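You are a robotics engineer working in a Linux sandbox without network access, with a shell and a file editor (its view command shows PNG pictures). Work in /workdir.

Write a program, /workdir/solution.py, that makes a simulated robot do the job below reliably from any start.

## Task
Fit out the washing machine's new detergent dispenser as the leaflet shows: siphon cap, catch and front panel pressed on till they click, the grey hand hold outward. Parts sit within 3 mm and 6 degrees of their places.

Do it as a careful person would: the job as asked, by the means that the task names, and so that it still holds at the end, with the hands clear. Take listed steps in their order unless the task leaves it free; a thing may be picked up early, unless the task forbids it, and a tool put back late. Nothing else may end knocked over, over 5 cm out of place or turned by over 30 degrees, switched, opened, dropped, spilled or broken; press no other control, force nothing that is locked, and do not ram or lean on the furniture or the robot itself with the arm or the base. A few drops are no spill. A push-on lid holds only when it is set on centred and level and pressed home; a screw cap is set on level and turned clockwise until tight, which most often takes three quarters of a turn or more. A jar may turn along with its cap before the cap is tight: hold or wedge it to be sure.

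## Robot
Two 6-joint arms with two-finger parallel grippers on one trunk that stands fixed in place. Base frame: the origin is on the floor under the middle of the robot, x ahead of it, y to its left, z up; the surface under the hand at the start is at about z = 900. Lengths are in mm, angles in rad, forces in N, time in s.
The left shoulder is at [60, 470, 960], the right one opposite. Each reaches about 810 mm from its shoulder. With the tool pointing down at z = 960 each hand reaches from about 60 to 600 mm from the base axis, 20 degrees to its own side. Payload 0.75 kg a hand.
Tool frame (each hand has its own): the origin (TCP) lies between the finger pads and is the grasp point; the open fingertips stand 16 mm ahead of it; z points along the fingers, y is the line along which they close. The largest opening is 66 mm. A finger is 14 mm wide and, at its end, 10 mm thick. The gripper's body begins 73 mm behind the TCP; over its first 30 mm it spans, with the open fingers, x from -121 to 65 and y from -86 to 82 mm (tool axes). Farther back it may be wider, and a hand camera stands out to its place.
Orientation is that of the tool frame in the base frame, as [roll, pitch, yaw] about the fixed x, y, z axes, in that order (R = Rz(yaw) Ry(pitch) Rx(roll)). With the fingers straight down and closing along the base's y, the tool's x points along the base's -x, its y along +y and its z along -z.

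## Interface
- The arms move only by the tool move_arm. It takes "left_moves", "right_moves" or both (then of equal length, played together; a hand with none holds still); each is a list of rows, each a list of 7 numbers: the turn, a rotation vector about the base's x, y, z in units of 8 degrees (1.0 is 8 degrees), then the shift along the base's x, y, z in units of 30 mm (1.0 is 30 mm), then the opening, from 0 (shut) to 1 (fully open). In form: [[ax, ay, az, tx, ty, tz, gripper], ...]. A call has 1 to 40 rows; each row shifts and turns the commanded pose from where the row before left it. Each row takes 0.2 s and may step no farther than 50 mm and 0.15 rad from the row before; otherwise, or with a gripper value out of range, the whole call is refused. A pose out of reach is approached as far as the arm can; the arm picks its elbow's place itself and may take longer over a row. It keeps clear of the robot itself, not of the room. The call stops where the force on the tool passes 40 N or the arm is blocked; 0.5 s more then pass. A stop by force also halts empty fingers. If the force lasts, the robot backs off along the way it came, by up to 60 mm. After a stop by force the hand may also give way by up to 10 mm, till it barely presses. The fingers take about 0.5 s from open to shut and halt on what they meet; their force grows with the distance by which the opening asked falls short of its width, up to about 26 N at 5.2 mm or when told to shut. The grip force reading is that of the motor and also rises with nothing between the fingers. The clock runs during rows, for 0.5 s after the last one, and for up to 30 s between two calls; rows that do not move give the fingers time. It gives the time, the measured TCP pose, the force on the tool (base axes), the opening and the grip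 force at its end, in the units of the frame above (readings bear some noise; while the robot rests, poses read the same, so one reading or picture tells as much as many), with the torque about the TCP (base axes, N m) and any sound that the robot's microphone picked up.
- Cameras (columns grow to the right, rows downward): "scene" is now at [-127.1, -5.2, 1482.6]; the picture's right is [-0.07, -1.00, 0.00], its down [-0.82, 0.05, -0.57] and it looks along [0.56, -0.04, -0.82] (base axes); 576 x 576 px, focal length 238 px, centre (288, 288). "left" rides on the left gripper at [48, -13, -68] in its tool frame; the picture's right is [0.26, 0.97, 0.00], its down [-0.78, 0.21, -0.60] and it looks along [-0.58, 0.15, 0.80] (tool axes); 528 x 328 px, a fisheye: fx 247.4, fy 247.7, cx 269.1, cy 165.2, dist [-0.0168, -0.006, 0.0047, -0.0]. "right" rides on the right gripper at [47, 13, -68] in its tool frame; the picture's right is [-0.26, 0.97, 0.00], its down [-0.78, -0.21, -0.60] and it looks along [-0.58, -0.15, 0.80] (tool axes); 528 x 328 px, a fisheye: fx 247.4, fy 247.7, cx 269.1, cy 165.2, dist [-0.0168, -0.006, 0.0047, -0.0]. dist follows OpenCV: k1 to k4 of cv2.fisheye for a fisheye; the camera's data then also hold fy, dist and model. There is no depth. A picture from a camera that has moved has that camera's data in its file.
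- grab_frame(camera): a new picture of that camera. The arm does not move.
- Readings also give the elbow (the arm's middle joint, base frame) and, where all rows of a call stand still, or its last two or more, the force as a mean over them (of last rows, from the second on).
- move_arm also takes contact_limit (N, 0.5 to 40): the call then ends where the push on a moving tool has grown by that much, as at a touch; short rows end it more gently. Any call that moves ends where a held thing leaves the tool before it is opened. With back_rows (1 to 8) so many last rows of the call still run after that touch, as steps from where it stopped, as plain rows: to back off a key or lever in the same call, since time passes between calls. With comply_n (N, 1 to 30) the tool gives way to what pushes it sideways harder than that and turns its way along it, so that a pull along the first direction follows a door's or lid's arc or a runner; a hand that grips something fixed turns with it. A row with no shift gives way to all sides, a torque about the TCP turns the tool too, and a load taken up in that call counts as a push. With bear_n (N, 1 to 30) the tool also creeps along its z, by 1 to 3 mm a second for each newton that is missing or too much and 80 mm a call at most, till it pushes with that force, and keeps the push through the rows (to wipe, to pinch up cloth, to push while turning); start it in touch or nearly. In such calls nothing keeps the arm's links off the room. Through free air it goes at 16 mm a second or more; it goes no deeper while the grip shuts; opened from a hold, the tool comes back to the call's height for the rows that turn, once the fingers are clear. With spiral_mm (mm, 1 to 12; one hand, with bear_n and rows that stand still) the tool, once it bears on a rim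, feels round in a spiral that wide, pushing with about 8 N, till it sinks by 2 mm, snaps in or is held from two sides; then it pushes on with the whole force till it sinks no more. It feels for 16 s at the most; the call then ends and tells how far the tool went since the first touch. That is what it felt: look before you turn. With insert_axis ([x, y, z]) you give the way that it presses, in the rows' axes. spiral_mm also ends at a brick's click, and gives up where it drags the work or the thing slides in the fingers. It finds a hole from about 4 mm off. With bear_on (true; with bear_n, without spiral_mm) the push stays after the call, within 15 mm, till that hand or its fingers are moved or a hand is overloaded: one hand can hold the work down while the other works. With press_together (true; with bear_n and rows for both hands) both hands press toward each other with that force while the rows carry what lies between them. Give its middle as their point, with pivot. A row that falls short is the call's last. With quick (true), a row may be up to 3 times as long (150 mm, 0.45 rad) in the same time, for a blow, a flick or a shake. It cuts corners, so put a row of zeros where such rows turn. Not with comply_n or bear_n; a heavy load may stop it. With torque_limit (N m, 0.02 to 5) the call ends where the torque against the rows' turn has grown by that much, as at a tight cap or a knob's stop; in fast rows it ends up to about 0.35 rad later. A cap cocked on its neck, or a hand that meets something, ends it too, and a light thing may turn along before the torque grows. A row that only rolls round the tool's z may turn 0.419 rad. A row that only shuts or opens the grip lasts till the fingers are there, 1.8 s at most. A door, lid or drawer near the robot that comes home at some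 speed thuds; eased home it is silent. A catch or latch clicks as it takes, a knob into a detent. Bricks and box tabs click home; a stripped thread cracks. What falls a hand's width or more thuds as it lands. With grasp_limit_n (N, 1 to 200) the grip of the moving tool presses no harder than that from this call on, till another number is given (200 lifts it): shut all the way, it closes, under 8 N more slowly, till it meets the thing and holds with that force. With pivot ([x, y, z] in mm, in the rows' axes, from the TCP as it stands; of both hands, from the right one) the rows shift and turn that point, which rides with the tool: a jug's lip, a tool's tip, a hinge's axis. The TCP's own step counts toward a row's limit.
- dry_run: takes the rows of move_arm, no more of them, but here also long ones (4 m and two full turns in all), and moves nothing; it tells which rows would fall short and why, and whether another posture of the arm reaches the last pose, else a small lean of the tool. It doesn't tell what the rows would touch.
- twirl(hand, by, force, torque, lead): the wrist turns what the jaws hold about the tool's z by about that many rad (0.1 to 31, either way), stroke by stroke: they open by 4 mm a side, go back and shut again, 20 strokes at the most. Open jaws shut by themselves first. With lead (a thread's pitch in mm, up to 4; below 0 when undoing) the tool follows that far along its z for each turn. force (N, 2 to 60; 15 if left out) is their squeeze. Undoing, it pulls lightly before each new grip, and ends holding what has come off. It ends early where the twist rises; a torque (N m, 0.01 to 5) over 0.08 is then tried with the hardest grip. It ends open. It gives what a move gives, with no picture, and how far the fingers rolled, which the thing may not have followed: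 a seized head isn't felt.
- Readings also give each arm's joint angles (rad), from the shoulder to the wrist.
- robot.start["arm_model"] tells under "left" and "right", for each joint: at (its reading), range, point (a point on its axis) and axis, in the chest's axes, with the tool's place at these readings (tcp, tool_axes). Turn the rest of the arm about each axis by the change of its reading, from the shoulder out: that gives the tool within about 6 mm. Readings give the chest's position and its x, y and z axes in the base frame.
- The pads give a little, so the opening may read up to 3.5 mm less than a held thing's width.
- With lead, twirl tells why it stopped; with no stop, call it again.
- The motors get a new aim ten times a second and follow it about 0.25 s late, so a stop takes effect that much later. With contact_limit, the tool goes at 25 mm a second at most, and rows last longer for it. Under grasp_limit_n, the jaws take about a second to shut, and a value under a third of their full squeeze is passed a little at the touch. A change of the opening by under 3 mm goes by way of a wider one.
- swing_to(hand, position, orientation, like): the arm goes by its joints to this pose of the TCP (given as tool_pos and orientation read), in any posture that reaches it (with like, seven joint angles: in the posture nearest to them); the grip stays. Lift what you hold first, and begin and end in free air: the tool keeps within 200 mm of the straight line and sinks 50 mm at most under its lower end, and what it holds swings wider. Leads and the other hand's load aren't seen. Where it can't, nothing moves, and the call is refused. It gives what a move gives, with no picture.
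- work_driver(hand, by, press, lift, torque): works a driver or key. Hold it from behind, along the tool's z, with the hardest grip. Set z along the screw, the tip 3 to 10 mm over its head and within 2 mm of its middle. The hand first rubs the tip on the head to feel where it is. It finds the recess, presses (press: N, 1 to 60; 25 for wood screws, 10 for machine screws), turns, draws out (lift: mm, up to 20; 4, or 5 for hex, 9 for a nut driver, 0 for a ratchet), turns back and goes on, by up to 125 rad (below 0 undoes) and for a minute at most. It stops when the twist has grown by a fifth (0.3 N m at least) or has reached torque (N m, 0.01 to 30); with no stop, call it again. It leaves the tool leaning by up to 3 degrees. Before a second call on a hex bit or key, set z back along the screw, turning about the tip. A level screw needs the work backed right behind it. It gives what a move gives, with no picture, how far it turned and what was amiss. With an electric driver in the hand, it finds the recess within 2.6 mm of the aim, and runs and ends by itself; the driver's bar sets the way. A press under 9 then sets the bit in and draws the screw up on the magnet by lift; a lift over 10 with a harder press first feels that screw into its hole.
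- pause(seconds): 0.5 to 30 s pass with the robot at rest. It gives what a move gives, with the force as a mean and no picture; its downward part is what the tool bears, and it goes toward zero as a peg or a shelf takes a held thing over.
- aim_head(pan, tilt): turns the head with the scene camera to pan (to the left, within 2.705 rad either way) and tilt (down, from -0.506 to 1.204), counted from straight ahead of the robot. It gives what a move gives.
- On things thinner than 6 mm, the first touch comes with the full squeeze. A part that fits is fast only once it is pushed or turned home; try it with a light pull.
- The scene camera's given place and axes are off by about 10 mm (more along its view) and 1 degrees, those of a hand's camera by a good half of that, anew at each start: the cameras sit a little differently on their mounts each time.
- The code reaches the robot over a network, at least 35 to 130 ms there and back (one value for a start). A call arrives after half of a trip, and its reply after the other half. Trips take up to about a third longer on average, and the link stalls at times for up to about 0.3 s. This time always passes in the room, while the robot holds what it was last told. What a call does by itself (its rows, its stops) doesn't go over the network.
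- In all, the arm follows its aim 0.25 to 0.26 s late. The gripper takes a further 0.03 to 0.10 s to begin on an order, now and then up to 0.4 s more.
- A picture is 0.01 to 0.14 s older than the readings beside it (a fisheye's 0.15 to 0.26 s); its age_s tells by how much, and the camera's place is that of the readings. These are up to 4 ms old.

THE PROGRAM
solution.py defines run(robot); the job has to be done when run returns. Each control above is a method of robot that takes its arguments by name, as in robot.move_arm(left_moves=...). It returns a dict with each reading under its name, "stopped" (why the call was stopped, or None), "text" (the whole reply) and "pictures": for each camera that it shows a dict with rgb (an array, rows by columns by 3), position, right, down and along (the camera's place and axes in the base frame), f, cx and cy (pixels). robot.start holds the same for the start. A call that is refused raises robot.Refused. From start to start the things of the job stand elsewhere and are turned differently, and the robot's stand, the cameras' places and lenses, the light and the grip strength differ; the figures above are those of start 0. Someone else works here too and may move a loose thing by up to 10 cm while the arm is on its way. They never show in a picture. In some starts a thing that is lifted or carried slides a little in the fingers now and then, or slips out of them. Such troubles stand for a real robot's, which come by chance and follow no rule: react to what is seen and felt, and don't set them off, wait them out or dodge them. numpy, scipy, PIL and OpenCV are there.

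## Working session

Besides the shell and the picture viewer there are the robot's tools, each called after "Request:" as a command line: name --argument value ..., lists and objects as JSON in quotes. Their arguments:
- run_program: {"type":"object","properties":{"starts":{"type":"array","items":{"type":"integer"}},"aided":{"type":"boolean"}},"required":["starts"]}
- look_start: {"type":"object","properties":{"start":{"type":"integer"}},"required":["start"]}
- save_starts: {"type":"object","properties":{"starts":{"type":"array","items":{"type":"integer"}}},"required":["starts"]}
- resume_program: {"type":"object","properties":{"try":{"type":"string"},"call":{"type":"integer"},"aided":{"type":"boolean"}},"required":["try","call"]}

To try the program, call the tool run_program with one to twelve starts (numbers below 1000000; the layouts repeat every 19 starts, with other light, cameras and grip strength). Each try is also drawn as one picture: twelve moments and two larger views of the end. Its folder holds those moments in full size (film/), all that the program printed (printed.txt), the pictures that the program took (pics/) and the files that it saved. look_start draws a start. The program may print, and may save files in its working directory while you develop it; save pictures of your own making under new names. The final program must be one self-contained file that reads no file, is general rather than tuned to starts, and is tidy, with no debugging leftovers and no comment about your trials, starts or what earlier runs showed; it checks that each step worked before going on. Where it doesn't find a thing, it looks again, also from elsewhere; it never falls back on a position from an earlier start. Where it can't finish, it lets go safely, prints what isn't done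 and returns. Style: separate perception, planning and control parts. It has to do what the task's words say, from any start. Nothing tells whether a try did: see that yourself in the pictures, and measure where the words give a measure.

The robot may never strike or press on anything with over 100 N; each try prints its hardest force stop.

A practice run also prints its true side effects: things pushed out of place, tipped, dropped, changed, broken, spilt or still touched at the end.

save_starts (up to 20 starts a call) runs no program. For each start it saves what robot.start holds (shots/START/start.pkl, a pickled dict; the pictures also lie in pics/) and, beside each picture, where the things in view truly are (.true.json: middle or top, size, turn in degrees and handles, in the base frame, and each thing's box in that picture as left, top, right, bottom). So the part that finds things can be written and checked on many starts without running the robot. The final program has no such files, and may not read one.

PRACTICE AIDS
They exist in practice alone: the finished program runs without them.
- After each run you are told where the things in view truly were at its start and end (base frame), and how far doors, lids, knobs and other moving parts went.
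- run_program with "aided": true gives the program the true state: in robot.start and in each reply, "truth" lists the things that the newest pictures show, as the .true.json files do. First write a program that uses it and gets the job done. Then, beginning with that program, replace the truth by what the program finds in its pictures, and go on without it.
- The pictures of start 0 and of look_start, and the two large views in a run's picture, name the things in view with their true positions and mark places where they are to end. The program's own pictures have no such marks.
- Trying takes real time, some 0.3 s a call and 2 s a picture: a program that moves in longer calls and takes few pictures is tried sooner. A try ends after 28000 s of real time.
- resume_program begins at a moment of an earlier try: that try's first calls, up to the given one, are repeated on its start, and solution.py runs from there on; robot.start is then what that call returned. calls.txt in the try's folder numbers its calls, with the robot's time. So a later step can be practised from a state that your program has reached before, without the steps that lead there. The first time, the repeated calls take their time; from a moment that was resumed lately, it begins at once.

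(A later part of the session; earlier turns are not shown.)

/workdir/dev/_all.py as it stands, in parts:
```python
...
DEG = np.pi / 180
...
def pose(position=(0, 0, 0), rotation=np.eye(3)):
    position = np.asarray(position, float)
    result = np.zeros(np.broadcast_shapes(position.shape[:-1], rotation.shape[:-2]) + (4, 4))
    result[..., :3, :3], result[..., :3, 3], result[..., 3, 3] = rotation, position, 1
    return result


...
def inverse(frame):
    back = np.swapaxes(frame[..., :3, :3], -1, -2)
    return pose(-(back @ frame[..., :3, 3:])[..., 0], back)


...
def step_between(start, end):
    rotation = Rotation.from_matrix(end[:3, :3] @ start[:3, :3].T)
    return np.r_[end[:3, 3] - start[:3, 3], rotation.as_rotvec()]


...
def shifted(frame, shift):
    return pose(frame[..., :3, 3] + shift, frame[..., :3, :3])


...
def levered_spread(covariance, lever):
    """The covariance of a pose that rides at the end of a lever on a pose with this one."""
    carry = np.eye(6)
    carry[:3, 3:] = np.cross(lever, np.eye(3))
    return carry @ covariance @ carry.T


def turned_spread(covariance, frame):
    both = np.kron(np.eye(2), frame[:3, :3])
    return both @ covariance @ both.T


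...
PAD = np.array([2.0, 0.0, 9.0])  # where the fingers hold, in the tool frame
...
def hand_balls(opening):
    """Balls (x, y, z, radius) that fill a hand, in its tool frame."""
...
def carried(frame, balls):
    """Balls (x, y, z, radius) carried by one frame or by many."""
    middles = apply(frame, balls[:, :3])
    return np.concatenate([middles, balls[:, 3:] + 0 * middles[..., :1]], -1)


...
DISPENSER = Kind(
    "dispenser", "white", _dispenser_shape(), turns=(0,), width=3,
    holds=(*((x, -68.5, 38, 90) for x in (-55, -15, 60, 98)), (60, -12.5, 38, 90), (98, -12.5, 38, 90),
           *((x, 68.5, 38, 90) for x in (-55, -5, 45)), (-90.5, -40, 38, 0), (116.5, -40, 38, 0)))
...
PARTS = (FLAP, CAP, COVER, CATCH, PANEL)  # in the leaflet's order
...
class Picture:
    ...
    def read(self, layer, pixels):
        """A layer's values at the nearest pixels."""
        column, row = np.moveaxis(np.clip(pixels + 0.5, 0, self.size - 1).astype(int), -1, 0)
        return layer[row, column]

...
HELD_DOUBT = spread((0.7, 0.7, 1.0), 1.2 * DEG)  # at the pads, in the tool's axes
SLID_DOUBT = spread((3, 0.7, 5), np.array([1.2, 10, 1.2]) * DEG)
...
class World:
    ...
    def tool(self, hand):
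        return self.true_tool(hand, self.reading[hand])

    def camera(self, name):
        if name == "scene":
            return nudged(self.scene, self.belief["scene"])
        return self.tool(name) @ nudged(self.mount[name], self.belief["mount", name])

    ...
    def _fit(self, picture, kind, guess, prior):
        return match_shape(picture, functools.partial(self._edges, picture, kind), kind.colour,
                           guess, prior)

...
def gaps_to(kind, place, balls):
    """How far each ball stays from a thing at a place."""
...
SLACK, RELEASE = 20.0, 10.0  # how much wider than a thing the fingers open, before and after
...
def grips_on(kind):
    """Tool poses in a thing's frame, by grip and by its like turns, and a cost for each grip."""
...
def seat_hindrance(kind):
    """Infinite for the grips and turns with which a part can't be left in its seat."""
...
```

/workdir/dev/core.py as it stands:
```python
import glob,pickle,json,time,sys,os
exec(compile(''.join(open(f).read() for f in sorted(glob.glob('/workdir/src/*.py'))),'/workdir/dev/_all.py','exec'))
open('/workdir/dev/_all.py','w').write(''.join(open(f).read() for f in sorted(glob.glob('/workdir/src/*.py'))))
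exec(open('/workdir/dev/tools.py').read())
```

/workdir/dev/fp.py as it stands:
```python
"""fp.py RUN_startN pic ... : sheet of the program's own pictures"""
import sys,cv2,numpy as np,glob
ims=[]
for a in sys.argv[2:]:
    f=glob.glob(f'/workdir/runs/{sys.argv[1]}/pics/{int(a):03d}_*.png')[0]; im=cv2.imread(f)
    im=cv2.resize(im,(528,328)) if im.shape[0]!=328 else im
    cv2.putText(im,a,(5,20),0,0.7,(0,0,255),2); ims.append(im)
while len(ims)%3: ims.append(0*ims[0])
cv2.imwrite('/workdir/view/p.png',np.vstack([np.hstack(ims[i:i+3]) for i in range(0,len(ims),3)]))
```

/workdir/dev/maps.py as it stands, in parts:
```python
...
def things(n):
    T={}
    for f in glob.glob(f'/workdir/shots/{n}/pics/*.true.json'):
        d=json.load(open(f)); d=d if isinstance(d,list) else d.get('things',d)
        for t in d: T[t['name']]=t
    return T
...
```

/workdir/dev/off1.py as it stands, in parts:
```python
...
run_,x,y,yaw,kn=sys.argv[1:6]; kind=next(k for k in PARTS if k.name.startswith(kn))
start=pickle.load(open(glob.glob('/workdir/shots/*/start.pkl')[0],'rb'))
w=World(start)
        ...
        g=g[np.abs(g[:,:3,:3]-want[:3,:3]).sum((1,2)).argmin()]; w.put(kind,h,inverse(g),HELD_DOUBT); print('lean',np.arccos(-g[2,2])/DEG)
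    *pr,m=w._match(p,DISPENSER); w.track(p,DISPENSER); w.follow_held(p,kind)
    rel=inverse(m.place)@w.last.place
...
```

```bash
cd /workdir; python3 - <<'E'
s=open('dev/off1.py').read()
s=s.replace("glob.glob('/workdir/shots/*/start.pkl')[0]","f'/workdir/shots/{run_.split(\"start\")[1]}/start.pkl'")
s=s.replace("    *pr,m=w._match","""    ft=inverse(w.camera(h))@w.tool(h); A=w.things[kind].anchor; hy=[]
    for doubt,sunk in ((HELD_DOUBT,0),(SLID_DOUBT,0),(SLID_DOUBT,18)):
        a=shifted(A,-sunk*w.tool(h)[2,:3]); m=w._fit(p,kind,ft@a,turned_spread(levered_spread(doubt,a[:3,3]-PAD),ft)); hy.append(f'{m.merit:.2f} {step_between(A,inverse(ft)@m.place)*K6}')
    print('   ',' | '.join(hy))
    *pr,m=w._match""").replace("start=pickle","K6=np.array([1,1,1,57.3,57.3,57.3]); start=pickle")
open('dev/off1.py','w').write(s)
E
python3 dev/off1.py 033_start65 431 -87 1 flap 218 221 226 230 234 237 240 242 245 249 | sed 's/  */ /g'
```

```text
lean 24.000000000000004
 0.57 [-1.5 -2.7 -1.1 2.7 -0.2 0.6] | 0.59 [-2.7 -2.8 -1.2 2.7 -1.3 0.5] | 0.59 [-13.2 -3.7 9.8 2.6 -2.2 1. ]
218 disp q 0.87 s 1 part q 0.6 118 foot-seat [ 2.9 6.4 74.9] rot [-0.6 2.4 -0.3] tool [ 468.9 -124. 1032.9]
 0.57 [-1.1 -2.6 -1.1 2.6 0.1 0.6] | 0.58 [-2.8 -0.2 -0.4 0. -1. -0.2] | 0.60 [-13. -3.6 9.6 2.4 -2.5 1.1]
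221 disp q 0.89 s 2 part q 0.59 117 foot-seat [ 2.3 2.5 56.7] rot [ 0.8 -0.2 0.3] tool [ 464.7 -129.9 1015.2]
 0.62 [-2.7 -0.2 -1. 0.1 -1.4 -0.2] | 0.65 [-3.3 -0.2 -0.9 0.1 -1.9 -0.2] | 0.54 [-11. -3.7 9.7 3.2 -5.7 0.5]
226 disp q 0.89 s 1 part q 0.64 111 foot-seat [ 1.4 1.7 47. ] rot [-0.2 -0.5 -0.2] tool [ 463.4 -130.5 1005.5]
 0.60 [-2.5 -0.2 -1.3 0.1 -1.3 -0. ] | 0.62 [-3. -0.2 -1.3 0. -1.7 0. ] | 0.52 [-14.6 -2.3 7.5 1.3 -5.2 0.1]
230 disp q 0.88 s 0 part q 0.61 111 foot-seat [ 0.8 1.1 46.9] rot [ 0.4 -0.4 -0.1] tool [ 462.7 -131.7 1005.2]
 0.57 [-2.1 -2.6 -1. 2.4 -0.8 0.7] | 0.55 [-2.4 -0.8 -0.2 0.3 -0.4 0.5] | 0.60 [-13.3 -3.6 9.8 2.4 -2.4 1. ]
234 disp q 0.88 s 0 part q 0.62 107 foot-seat [-0.4 -1.6 30.8] rot [-0.6 2.3 -0.1] tool [ 464.9 -129.5 1003.8]
 0.57 [-0.2 0.2 -0.1 -0.3 -0.3 -0. ] | 0.58 [-1.2 -0. -0.8 0. -1.6 0.1] | 0.59 [11. -3. 25.8 0.4 14. 1.7]
237 disp q 0.88 s 1 part q 0.57 114 foot-seat [ 0.3 0.7 48.9] rot [ 6.5 -1.3 -0.9] tool [ 462.3 -135.9 1022.4]
 0.58 [-0. 0.1 0.3 -0.2 0.1 0. ] | 0.60 [-0.4 0. 1.4 -0.2 0.7 0.1] | 0.54 [-2.3 -2.7 15. 1.6 8.5 -0.7]
240 disp q 0.89 s 1 part q 0.65 105 foot-seat [-2.3 21.4 37.5] rot [17.3 1.7 -1.8] tool [ 463.7 -135.7 1024.3]
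 0.64 [-0.2 -0.2 -0.4 0. -0.1 0.7] | 0.64 [ 0.3 -0.1 -2.8 0. -0.4 0.8] | 0.54 [-0.4 -1.2 14.4 0. 4.2 -0.2]
242 disp q 0.85 s 1 part q 0.64 110 foot-seat [-1.8 19.2 32.2] rot [10.2 1.4 -1.2] tool [ 463.3 -127.4 1021.1]
 0.64 [-0.2 -0.1 -0.4 0. -0. 0.5] | 0.63 [ 0.3 0.1 -2.3 -0. -0.2 0.5] | 0.57 [-0.9 -0. 11.2 0.5 2.9 -2.2]
245 disp q 0.86 s 1 part q 0.63 110 foot-seat [-0.6 19. 31.5] rot [10. 0.8 -1.4] tool [ 463.8 -126.9 1020.6]
 0.59 [-0. -0.2 -0.3 0.1 0.2 0.6] | 0.63 [ 0.4 -0.1 -2.1 0. 0. 0.8] | 0.56 [-0.2 -0. 12.1 0.6 4.1 -2.5]
249 disp q 0.88 s 1 part q 0.61 111 foot-seat [-2.5 19. 17.2] rot [ 9. 2.9 -1.8] tool [ 464. -125.6 1006.4]
```

```bash
cd /workdir; python3 dev/fp.py 033_start68 346 348 351 355 358 361 363 365 368; python3 dev/off1.py 033_start71 380 -130 -90 front 338 2>&1 | tail -3 >/dev/null; python3 dev/fp.py 033_start68 346 348 351 355 358 361 363 365 368
```

```text
(no output)
```

View /workdir/view/p.png

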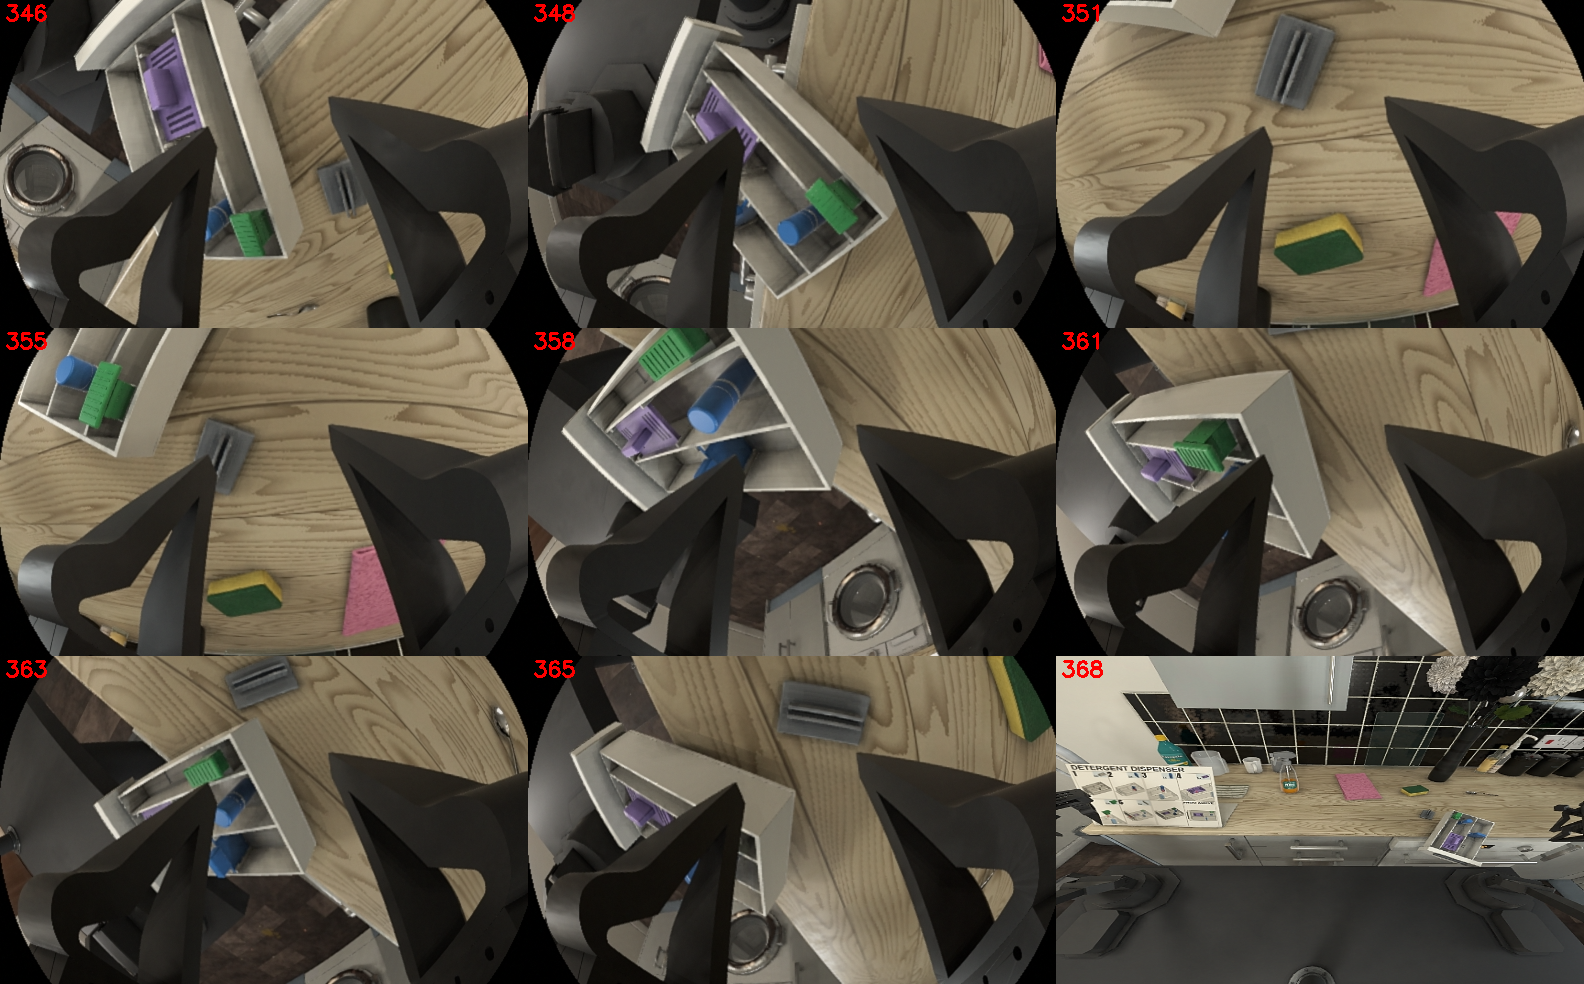

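```bash
cd /workdir; ls runs/033_start68/pics/*.png | tail -48 | head -16 | xargs -n1 basename | tr '\n' ' '; P=$(ls runs/033_start68/pics/*.png | tail -42 | head -9 | xargs -n1 basename | cut -c1-3); python3 dev/fp.py 033_start68 $P
```

```text
285_right.png 287_right.png 289_right.png 294_right.png 296_right.png 304_right.png 306_right.png 308_right.png 311_scene.png 313_right.png 315_right.png 317_right.png 320_scene.png 322_right.png 324_right.png 326_right.png 
```

View /workdir/view/p.png

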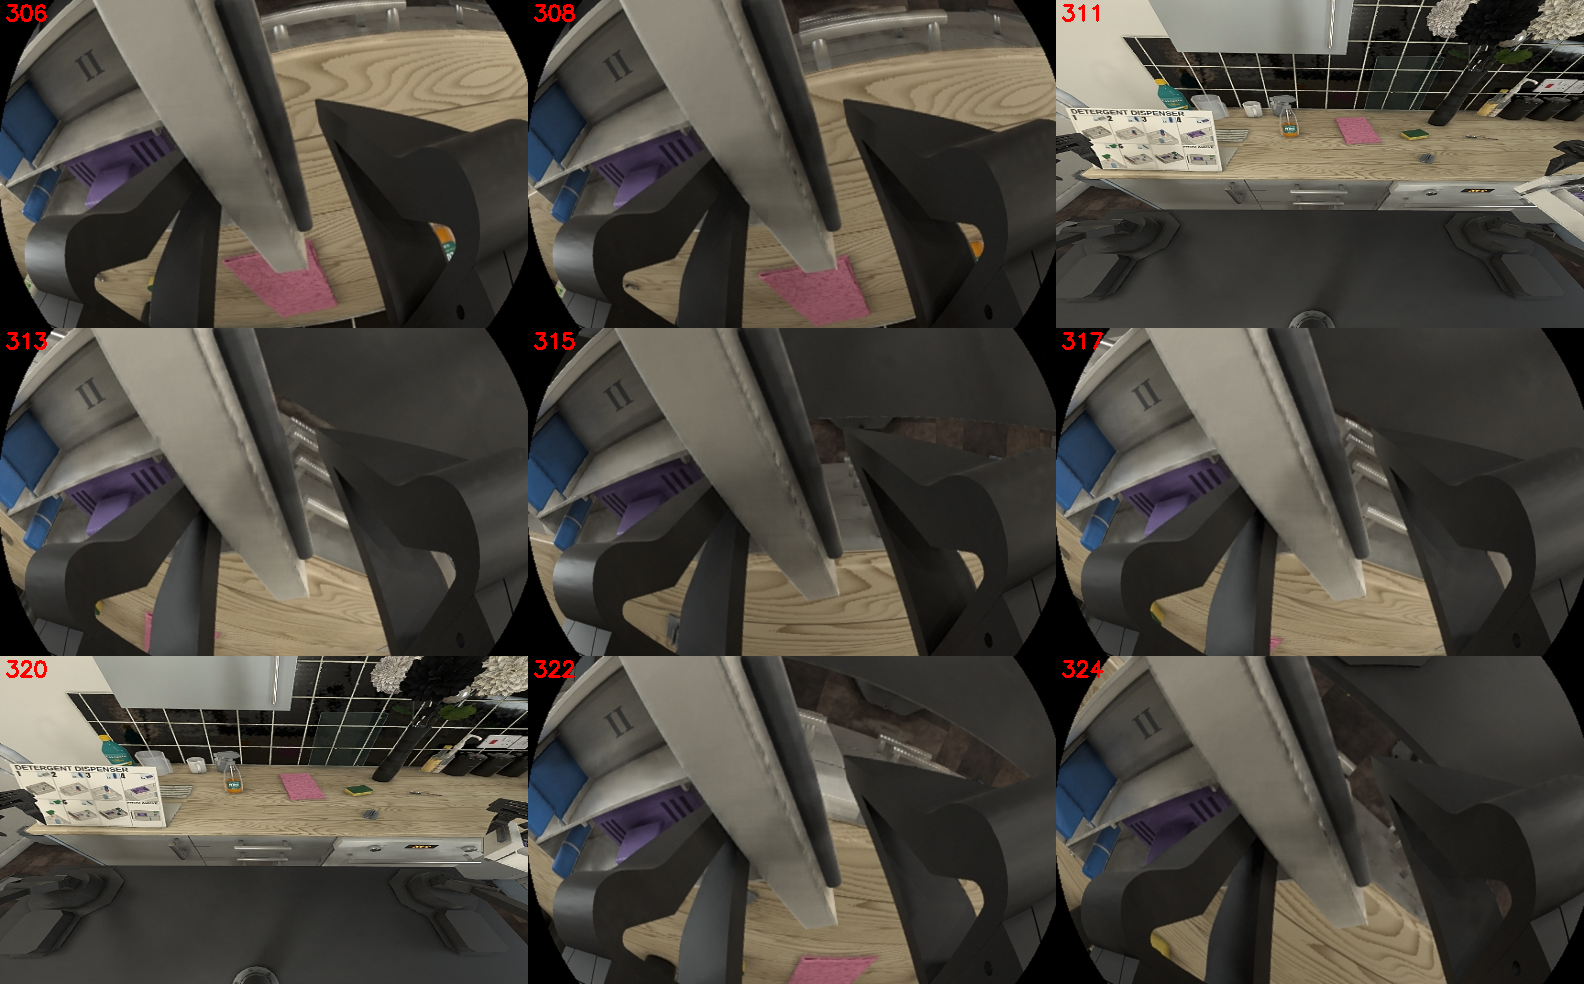

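```bash
cd /workdir; cat > /tmp/g.py <<'E'
exec(open('/workdir/dev/core.py').read())
for k in PARTS:
    G=grips_on(k)[0]; ok=np.isfinite(seat_hindrance(k)); print(k,'usable',ok.sum(),'of',ok.size)
    for up in (0,k.regrip):
        g=gaps_to(DISPENSER,pose(),carried(pose(np.array(k.seat)+up*Z)@G,hand_balls(k.width+RELEASE))).min(-1)
        print('  up',up,[f"{round(np.arccos(-G[i,0,2,2])/DEG)}:{g[i][ok[i]].min():.1f}-{g[i][ok[i]].max():.1f}" for i in range(len(G)) if ok[i].any()])
        if not k.regrip: break
E
python3 /tmp/g.py
```

```text
flap usable 18 of 18
  up 0 ['0:15.8-15.9', '12:15.5-15.6', '12:16.2-16.2', '24:14.7-14.8', '24:15.0-15.1', '36:11.3-11.4', '36:12.9-13.1', '48:6.3-6.4', '48:8.7-8.7']
siphon cap usable 78 of 108
  up 0 ['0:1.0-9.5', '12:1.0-9.5', '12:0.8-9.5', '24:0.2-9.5', '24:0.7-9.5', '36:0.3-9.4', '36:0.6-9.5', '48:-0.4-4.9', '48:-0.2-7.1']
  up 4 ['0:2.2-10.0', '12:2.3-9.9', '12:2.2-9.9', '24:2.3-9.9', '24:2.3-9.8', '36:2.5-9.9', '36:2.6-9.7', '48:2.3-8.8', '48:2.0-9.7']
cover usable 16 of 18
  up 0 ['0:3.6-3.6', '12:3.5-3.5', '12:3.5-3.5', '24:3.5-3.5', '24:3.5-3.5', '36:3.5-3.5', '36:3.5-3.5', '48:3.5-3.5', '48:3.5-3.5']
catch usable 17 of 18
  up 0 ['0:1.3-1.3', '12:1.1-1.1', '12:0.8-0.8', '24:1.0-1.0', '24:0.4-0.4', '36:0.9-0.9', '36:0.2-0.2', '48:1.0-1.0', '48:0.0-0.0']
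  up 3.5 ['0:4.7-4.7', '12:4.5-4.5', '12:4.2-4.2', '24:4.3-4.3', '24:3.8-3.8', '36:4.3-4.3', '36:3.5-3.5', '48:4.4-4.4', '48:3.4-3.4']
front panel usable 18 of 18
  up 0 ['0:-2.0--2.0', '12:-2.2--2.2', '12:-2.5--2.5', '24:-2.3--2.3', '24:-2.9--2.9', '36:-2.4--2.4', '36:-3.2--3.2', '48:-2.3--2.3', '48:-3.3--3.3', '0:-2.0--2.0', '12:-2.2--2.2', '12:-2.5--2.5', '24:-2.3--2.3', '24:-2.9--2.9', '36:-2.4--2.4', '36:-3.2--3.2', '48:-2.3--2.3', '48:-3.3--3.3']
  up 9 ['0:7.0-7.0', '12:6.8-6.8', '12:6.5-6.5', '24:6.6-6.6', '24:6.1-6.1', '36:6.6-6.6', '36:5.8-5.8', '48:6.7-6.7', '48:5.7-5.7', '0:7.0-7.0', '12:6.8-6.8', '12:6.5-6.5', '24:6.6-6.6', '24:6.1-6.1', '36:6.6-6.6', '36:5.8-5.8', '48:6.7-6.7', '48:5.7-5.7']
```

```bash
cd /workdir && ls src dev && wc -l src/*.py && cat src/e_world.py
```

```text
dev:
_all.py
ba.py
ba2.py
bench.sh
build.py
c1.py
calls.py
core.py
counters
crop.py
d1.py
d2.py
d3.py
d4.py
dfit.pkl
disp_ba2.pkl
disp_views.pkl
f1.py
f2.py
f3.py
fp.py
g1.py
g10.py
g11.py
g12.py
g13.py
g14.py
g2.py
g3.py
g4.py
g5.py
g6.py
g7.py
g8.py
g9.py
geo0.py
harness.py
held1.py
held2.py
held3.py
jam.py
jam2.py
job1.py
job1r.py
job2r.py
job3.py
job4.py
job5.py
job6.py
job7.py
job8.py
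job9.py
k1.py
k2.py
m1.py
m2.py
m3.py
m4.py
m5.py
m6.py
maps.py
mkc.py
mkc2.py
off1.py
p1.py
p2.py
p3.py
par.sh
parts.py
pics.py
poses.pkl
rel.py
replay.py
runs1.txt
s1.py
scenes
scn.py
sheet.py
slides.py
st.py
summ.py
sv.py
t1.py
t2.py
tab.py
tools.py
v1.py
vis0.py
xlib.py
xparts.py
z1.py

src:
a_geometry.py
b_robot.py
c_things.py
d_pictures.py
e_world.py
f_counter.py
g_motion.py
h_task.py
i_arms.py
j_skills.py
k_hands.py
l_job.py
   255 src/a_geometry.py
   131 src/b_robot.py
    69 src/c_things.py
   255 src/d_pictures.py
   372 src/e_world.py
    66 src/f_counter.py
   148 src/g_motion.py
   318 src/h_task.py
   145 src/i_arms.py
   132 src/j_skills.py
   211 src/k_hands.py
    97 src/l_job.py
  2199 total
# =============================================================================
# Perception: what is where
# =============================================================================
JOINT_ERROR = np.diag((np.array([1.2, 1.0, 1.0, 2.0, 1.5, 2.0]) * DEG) ** 2)
PLAY = spread(1.3, 0.45 * DEG)  # what the joints' errors leave unexplained, anew in each posture
VIEW_NOISE = spread(0.25, 0.15 * DEG)
WORK_AREA = ((230, 700), (-900, 420))
HELD_DOUBT = spread((0.7, 0.7, 1.0), 1.2 * DEG)  # at the pads, in the tool's axes
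SLID_DOUBT = spread((3, 0.7, 5), np.array([1.2, 10, 1.2]) * DEG)
PIVOT = 8 * DEG
SEATED_DOUBT = spread(2, 3 * DEG)
PUSHED_DOUBT = spread((2.5, 2.5, 0), (0, 0, 1.5 * DEG))
TOUCHED_DOUBT = PUSHED_DOUBT / 8


def found_doubt(kind):
    """The doubt in the place of a thing that was just found or set down on the counter."""
    aside = 5 + kind.shape.radius / 12
    return spread((aside, aside, 0.4), np.array([0.4, 0.4, 8]) * DEG)


def round_about(place, reach):
    """The area of the counter within reach of a place."""
    return tuple((middle - reach, middle + reach) for middle in place[:2, 3])


class Belief:
    """A joint Gaussian over small corrections, in named blocks of six numbers."""

    def __init__(self, names):
        self.block = {name: np.arange(6 * i, 6 * i + 6) for i, name in enumerate(names)}
        self.mean = np.zeros(6 * len(names))
        self.covariance = np.zeros((len(self.mean), len(self.mean)))

    def __getitem__(self, name):
        return self.mean[self.block[name]]

    def set(self, name, step):
        self.mean[self.block[name]] = step

    def fade(self, name, covariance, keep=0.0):
        """Keep only a share of what is known of a block and add new doubt."""
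        block = self.block[name]
        self.mean[block] *= keep
        self.covariance[block] *= keep
        self.covariance[:, block] *= keep
        self.covariance[np.ix_(block, block)] += covariance

    def predict(self, function, names):
        """The pose that a function of these blocks gives, its covariance and its slopes."""
        value, slopes = function(), np.zeros((6, len(self.mean)))
        for index in np.concatenate([self.block[name] for name in names]):
            self.mean[index] += 1e-5
            slopes[:, index] = step_between(value, function()) / 1e-5
            self.mean[index] -= 1e-5
        return value, slopes @ self.covariance @ slopes.T + VIEW_NOISE, slopes

    def learn(self, guess, prior, slopes, match):
        """Go by a match. After a poor one, which may be wrong, part of the doubt stays."""
        gain = self.covariance @ slopes.T @ np.linalg.inv(prior)
        trust = ramp(match.quality, 0.3, SURE_FIT)
        self.mean += gain @ step_between(guess, match.place)
        self.covariance -= trust * gain @ (prior - match.covariance) @ gain.T


@dataclass
class Thing:
    parent: object  # None for the counter, a hand's name, or the dispenser
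    anchor: np.ndarray  # its pose in the parent's frame, before the belief's correction
    seen: int = 0  # close looks that agreed since it was last moved


class World:
    """The true poses of hands, cameras and things, learnt from readings and pictures."""

    def __init__(self, start):
        self.belief = Belief([(what, hand) for what in ("joints", "play", "mount") for hand in HANDS]
                             + ["scene", STAND, *KINDS])
        self.things, self.reading, self.opening, self.mount = {}, {}, {}, {}
        self.lost = dict.fromkeys(KINDS, WORK_AREA)  # what has to be searched for, and where
        self.met = set()  # what has been seen from close by
        self.wood = {camera: [] for camera in (*HANDS, "scene")}
        self.finger_looks = dict.fromkeys(HANDS, 0)
        self.scene, self.time = None, 0.0
        self.feel(start)
        for hand in HANDS:
            camera = Picture(hand, start["pictures"][hand]).read_pose
            self.mount[hand] = inverse(self.reading[hand]) @ camera
            self.belief.fade(("joints", hand), JOINT_ERROR)
            self.belief.fade(("play", hand), PLAY)
            self.belief.fade(("mount", hand),
                             turned_spread(spread((5, 5, 10), 0.5 * DEG), self.mount[hand]))

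    # ---- Poses
    def true_tool(self, hand, reading):
        joints = joints_for(hand, reading)
        return nudged(tool_at(hand, joints + self.belief["joints", hand]), self.belief["play", hand])

    def reading_for(self, hand, tool):
        """What the arm reads when its tool truly has this pose."""
        joints = joints_for(hand, nudged(tool, -self.belief["play", hand]))
        return tool_at(hand, joints - self.belief["joints", hand])

    def tool(self, hand):
        return self.true_tool(hand, self.reading[hand])

    def camera(self, name):
        if name == "scene":
            return nudged(self.scene, self.belief["scene"])
        return self.tool(name) @ nudged(self.mount[name], self.belief["mount", name])

    def local(self, kind):
        """A thing's pose in its parent's frame."""
        return nudged(self.things[kind].anchor, self.belief[kind])

    def place(self, kind):
        parent = self.things[kind].parent
        if parent is None:
            return self.local(kind)
        return (self.tool(parent) if parent in HANDS else self.place(parent)) @ self.local(kind)

    def _blocks(self, item):
        """The blocks of the belief that the pose of a camera or a thing depends on."""
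        if item in HANDS:
            return [("joints", item), ("play", item), ("mount", item)]
        if item in self.things:
            return [item] + self._blocks(self.things[item].parent)
        return [] if item is None else [item]

    # ---- Events
    def feel(self, reply):
        """Take in the readings of a reply."""
        self.time = reply["time_s"]
        for hand in HANDS:
            rotation = Rotation.from_euler("xyz", reply[f"{hand}_orientation"]).as_matrix()
            self._read(hand, pose(reply[f"{hand}_tool_pos"], rotation))
            self.opening[hand] = reply[f"{hand}_opening"]

    def _read(self, hand, reading):
        if hand in self.reading:
            step = step_between(self.reading[hand], reading)
            keep = np.exp(-(length(step[:3]) + 200 * length(step[3:])) / 120)
            self.belief.fade(("play", hand), (1 - keep ** 2) * PLAY, keep)
            self.belief.fade(("joints", hand), (1 - keep) * 0.002 * JOINT_ERROR, 1.0)
        self.reading[hand] = reading

    def put(self, kind, parent, anchor, doubt):
        """Start afresh with a thing; the doubt is given in the parent's axes."""
        self.things[kind] = Thing(parent, anchor)
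        self.belief.fade(kind, doubt)

    def loosen(self, kind, doubt):
        self.belief.fade(kind, doubt, keep=1.0)

    def attach(self, kind, hand, grip):
        """The fingers have shut on a thing: it lies square between the pads."""
        planned = inverse(grip)
        strayed = step_between(planned, inverse(self.tool(hand)) @ self.place(kind))
        self.put(kind, hand, nudged(planned, strayed * (1, 0, 1, 0, 1, 0)), HELD_DOUBT)

    def detach(self, kind, seat=None):
        """A thing was let go, on the counter or at a seat in the dispenser's frame."""
        if seat is None:
            place = self.place(kind)
            self.put(kind, None, on_counter(*place[:2, 3], yaw_of(place)), found_doubt(kind))
        else:
            self.put(kind, DISPENSER, seat, SEATED_DOUBT)
            self.loosen(DISPENSER, PUSHED_DOUBT)

    def forget(self, kind):
        """A thing is not where it was. It is kept in mind only for what sits in it."""
        self.lost[kind] = round_about(self.place(kind), 220) if kind in self.met else WORK_AREA
        if self.held_by(kind) is None:
            del self.things[kind]

    def held_by(self, holder):
        return next((kind for kind, thing in self.things.items() if thing.parent == holder), None)

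    # ---- Looking
    def develop(self, camera, data):
        """Make a picture ready for use."""
        picture = Picture(camera, data)
        if camera != "scene":
            self._read(camera, picture.read_pose @ inverse(self.mount[camera]))
        elif self.scene is None or length(step_between(self.scene, picture.read_pose)[3:]) > 0.01:
            self.scene = picture.read_pose
            self.belief.fade("scene", turned_spread(spread((8, 8, 15), DEG), self.scene))
        picture.balance(self._wood_tint(picture))
        if camera != "scene" and self.finger_looks[camera] < 3 and self.opening[camera] > 60:
            self._see_fingers(picture)
        return picture

    def _wood_tint(self, picture):
        """The wood is the warmest common tint among all that this camera saw of the counter."""
        spots = on_counter(*np.meshgrid(np.arange(380, 700, 12), np.arange(-800, 400, 12)), 0)
        spots = apply(inverse(self.camera(picture.name)), spots[..., :3, 3].reshape(-1, 3))
        pixels = picture.project(spots)
        pixels = pixels[picture.shows(pixels) & (picture.read(picture.shade, pixels) > 0.5)]
        self.wood[picture.name].append(picture.read(picture.tint, pixels))
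        tints = np.concatenate(self.wood[picture.name])
        tints = tints[np.abs(tints[:, 1]) < 0.2]
        if len(tints) < 50:
            return -WHITE_TINT
        return np.median(tints[tints[:, 0] < np.percentile(tints[:, 0], 15) + 0.08], axis=0)

    def _see_fingers(self, picture):
        """Learn how the camera sits on its hand from the outline of the fingers."""
        hand = picture.name
        guess, prior, slopes = self.belief.predict(
            lambda: inverse(nudged(self.mount[hand], self.belief["mount", hand])), [("mount", hand)])
        edges = finger_edges(self.opening[hand])
        match = match_shape(picture, lambda _: edges, "dark", guess, prior)
        if match.quality > 0.65:
            self.belief.learn(guess, prior, slopes, match)
            self.finger_looks[hand] += 1

    def hidden(self, camera, eye, points, but, tool=None):
        """Which points the hands and all things but one hide from a camera at eye.
        With tool, the camera's own hand is taken to stand there."""
        hidden = np.zeros(len(points), bool)
        for hand in HANDS:
            own = hand == camera
            to_tool = inverse(tool if own and tool is not None else self.tool(hand))
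            holds = but in self.things and self.things[but].parent == hand
            hidden |= hand_hides(apply(to_tool, points), apply(to_tool, eye), self.opening[hand],
                                 0.6 if own else 1.0 if holds else 4.0, body=not own)
        for kind in self.things.keys() - {but}:
            ends = apply(inverse(self.place(kind)), np.vstack([eye, points]))
            hidden |= kind.shape.crosses(ends[1:], ends[0] + 0 * points, 0.5)
        return hidden

    def _edges(self, picture, kind, place):
        """The edges that a picture should show of a thing at a place before its camera."""
        camera = self.camera(picture.name)
        edges = kind.shape.edges_from(inverse(place)[:3, 3])
        points = apply(place, edges.point)
        apart = kind.shape.spacing * picture.focal[0] / length(points)
        stations = np.floor(np.cumsum(np.minimum(apart / 2.5, 1)))
        keep = (np.diff(stations, prepend=-1) > 0) & picture.shows(picture.project(points), -20)
        edges, points = edges[keep], apply(camera, points[keep])
        return edges[~self.hidden(picture.name, camera[:3, 3], points, kind)]

    def _fit(self, picture, kind, guess, prior):
        return match_shape(picture, functools.partial(self._edges, picture, kind), kind.colour,
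                           guess, prior)

    def _match(self, picture, kind):
        """Fit a thing near where it is believed to be; also gives what learn needs."""
        blocks = dict.fromkeys(self._blocks(picture.name) + self._blocks(kind))
        guess, prior, slopes = self.belief.predict(
            lambda: inverse(self.camera(picture.name)) @ self.place(kind), blocks)
        return guess, prior, slopes, self._fit(picture, kind, guess, prior)

    def follow_held(self, picture, kind):
        """See how a part lies in the fingers now; False if it isn't there. Each look starts
        from how it was gripped or last slid, as the same view again tells nothing new."""
        thing = self.things[kind]
        from_tool = inverse(self.camera(picture.name)) @ self.tool(thing.parent)

        def fit(doubt, sunk=0):
            anchor = shifted(thing.anchor, -sunk * self.tool(thing.parent)[2, :3])
            prior = turned_spread(levered_spread(doubt, anchor[:3, 3] - PAD), from_tool)
            return self._fit(picture, kind, from_tool @ anchor, prior)

        match = fit(HELD_DOUBT)
        if match.merit < 0.8 or match.surprise > 5:
            slid = fit(SLID_DOUBT)
            if slid.merit < GOOD_FIT + 0.1:
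                slid = max(slid, fit(SLID_DOUBT, sunk=18), key=lambda match: match.merit)
            if slid.merit > max(match.merit + 0.04, GOOD_FIT):
                match, thing.anchor = slid, inverse(from_tool) @ slid.place
        self.belief.set(kind, step_between(thing.anchor, inverse(from_tool) @ match.place))
        self.last=match  #DEV
        return match.merit > 0.7 * GOOD_FIT

    def has_pivoted(self, picture, kind):
        """Whether a held part is seen to have turned in the fingers; only then is that believed."""
        thing, before = self.things[kind], self.local(kind)
        kept = thing.anchor, self.belief[kind]
        seen = self.follow_held(picture, kind)
        say('pivot', kind, seen, round(self.last.merit, 2), step_between(before, self.local(kind)) * K6)  #DEV
        if seen and length(step_between(before, self.local(kind))[3:]) > PIVOT:
            return True
        thing.anchor = kept[0]
        self.belief.set(kind, kept[1])
        return False

    def _hand_hold(self, picture, match):
        camera = self.camera(picture.name)
        return hand_hold_agrees(picture, match.place, lambda points: self.hidden(
            picture.name, camera[:3, 3], apply(camera, points), PANEL))

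    def in_sight(self, picture, kind):
        """The share of a thing that a picture should show from close by."""
        camera = self.camera(picture.name)
        points = apply(self.place(kind), kind.shape.point[::len(kind.shape.point) // 40])
        seen = apply(inverse(camera), points)
        shown = picture.shows(picture.project(seen)) & (length(seen) < 250 + 2 * kind.shape.radius)
        return (shown & ~self.hidden(picture.name, camera[:3, 3], points, kind)).mean()

    def track(self, picture, kind):
        """Correct the belief by a thing, if it is about where it is believed to be."""
        thing = self.things[kind]
        if thing.parent in HANDS and kind is not DISPENSER:
            return self.follow_held(picture, kind)
        *prediction, match = self._match(picture, kind)
        found = match.merit > GOOD_FIT and match.count >= 15 and match.surprise < 28
        if kind is PANEL and thing.parent is None and self._hand_hold(picture, match) < -0.45:
            found = False
        if found:
            self.belief.learn(*prediction, match)
            if picture.name in HANDS:
                thing.seen += 1
                self.met.add(kind)
        return found

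    def locate(self, picture, kind):
        """Track a thing, or search round its place if that fails or it was not yet seen closely."""
        thing = self.things[kind]
        if thing.parent is not None:
            return self.track(picture, kind)
        if thing.seen and self.track(picture, kind):
            return True
        return self.find(picture, kind, round_about(self.place(kind), 140))

    def find(self, picture, kind, area):
        """Search an area of the counter for a thing, wherever it was believed to be."""
        from_base = inverse(self.camera(picture.name))
        ignored = picture.share["dark"] > 0.5
        for other in self.things.keys() - {kind, STAND}:
            if other.colour == kind.colour:
                ignored |= picture.cover(apply(from_base @ self.place(other), other.shape.outline), 2)
        top, best = 0, self._snapshot()
        before = self.place(kind) if kind in self.things else np.zeros((4, 4))
        places = likely_places(picture, from_base, kind, pose(kind.rest * Z), area, ignored)
        for place, flip in itertools.product(places, (0,) if 180 in kind.turns else (0, np.pi)):
            self.put(kind, None, place @ pose(rotation=about(Z, flip)), found_doubt(kind))
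            self._stand_under(kind)
            match = self._match(picture, kind)[-1]
            rating = match.merit + picture.filling(
                apply(match.place, kind.shape.outline), kind.colour, ignored)
            if kind is PANEL:
                rating += 0.3 * self._hand_hold(picture, match)
            rating += 0.08 * self.place(kind)[:3, 0] @ before[:3, 0] * (180 not in kind.turns)
            if rating > top and match.merit > (0.2 if picture.name == "scene" else GOOD_FIT):
                top, best = rating, self._snapshot()
        self.things, self.belief.mean, self.belief.covariance = best
        if top:
            self.lost.pop(kind, None)
            self.track(picture, kind)
            self._stand_under(kind)
        return top > 0

    def adjust_scene(self, picture, rough):
        """Learn how the head's camera sits from things that it showed at rough places, now
        that they have been seen closely. One that seems to have been moved is left out."""
        shifts = {kind: (self.place(kind) - place)[:3, 3] for kind, place in rough.items()
                  if kind in KINDS and kind in self.things and self.things[kind].seen}
        for kind, shift in shifts.items():
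            if length(shift - np.median(list(shifts.values()), axis=0)) < 30:
                self.track(picture, kind)

    def _snapshot(self):
        return dict(self.things), self.belief.mean.copy(), self.belief.covariance.copy()

    def _stand_under(self, kind):
        """A flap that is upright on the counter is in its stand."""
        if kind is FLAP:
            place = self.place(FLAP)
            self.put(STAND, None, on_counter(*place[:2, 3], yaw_of(place)), found_doubt(STAND))
```

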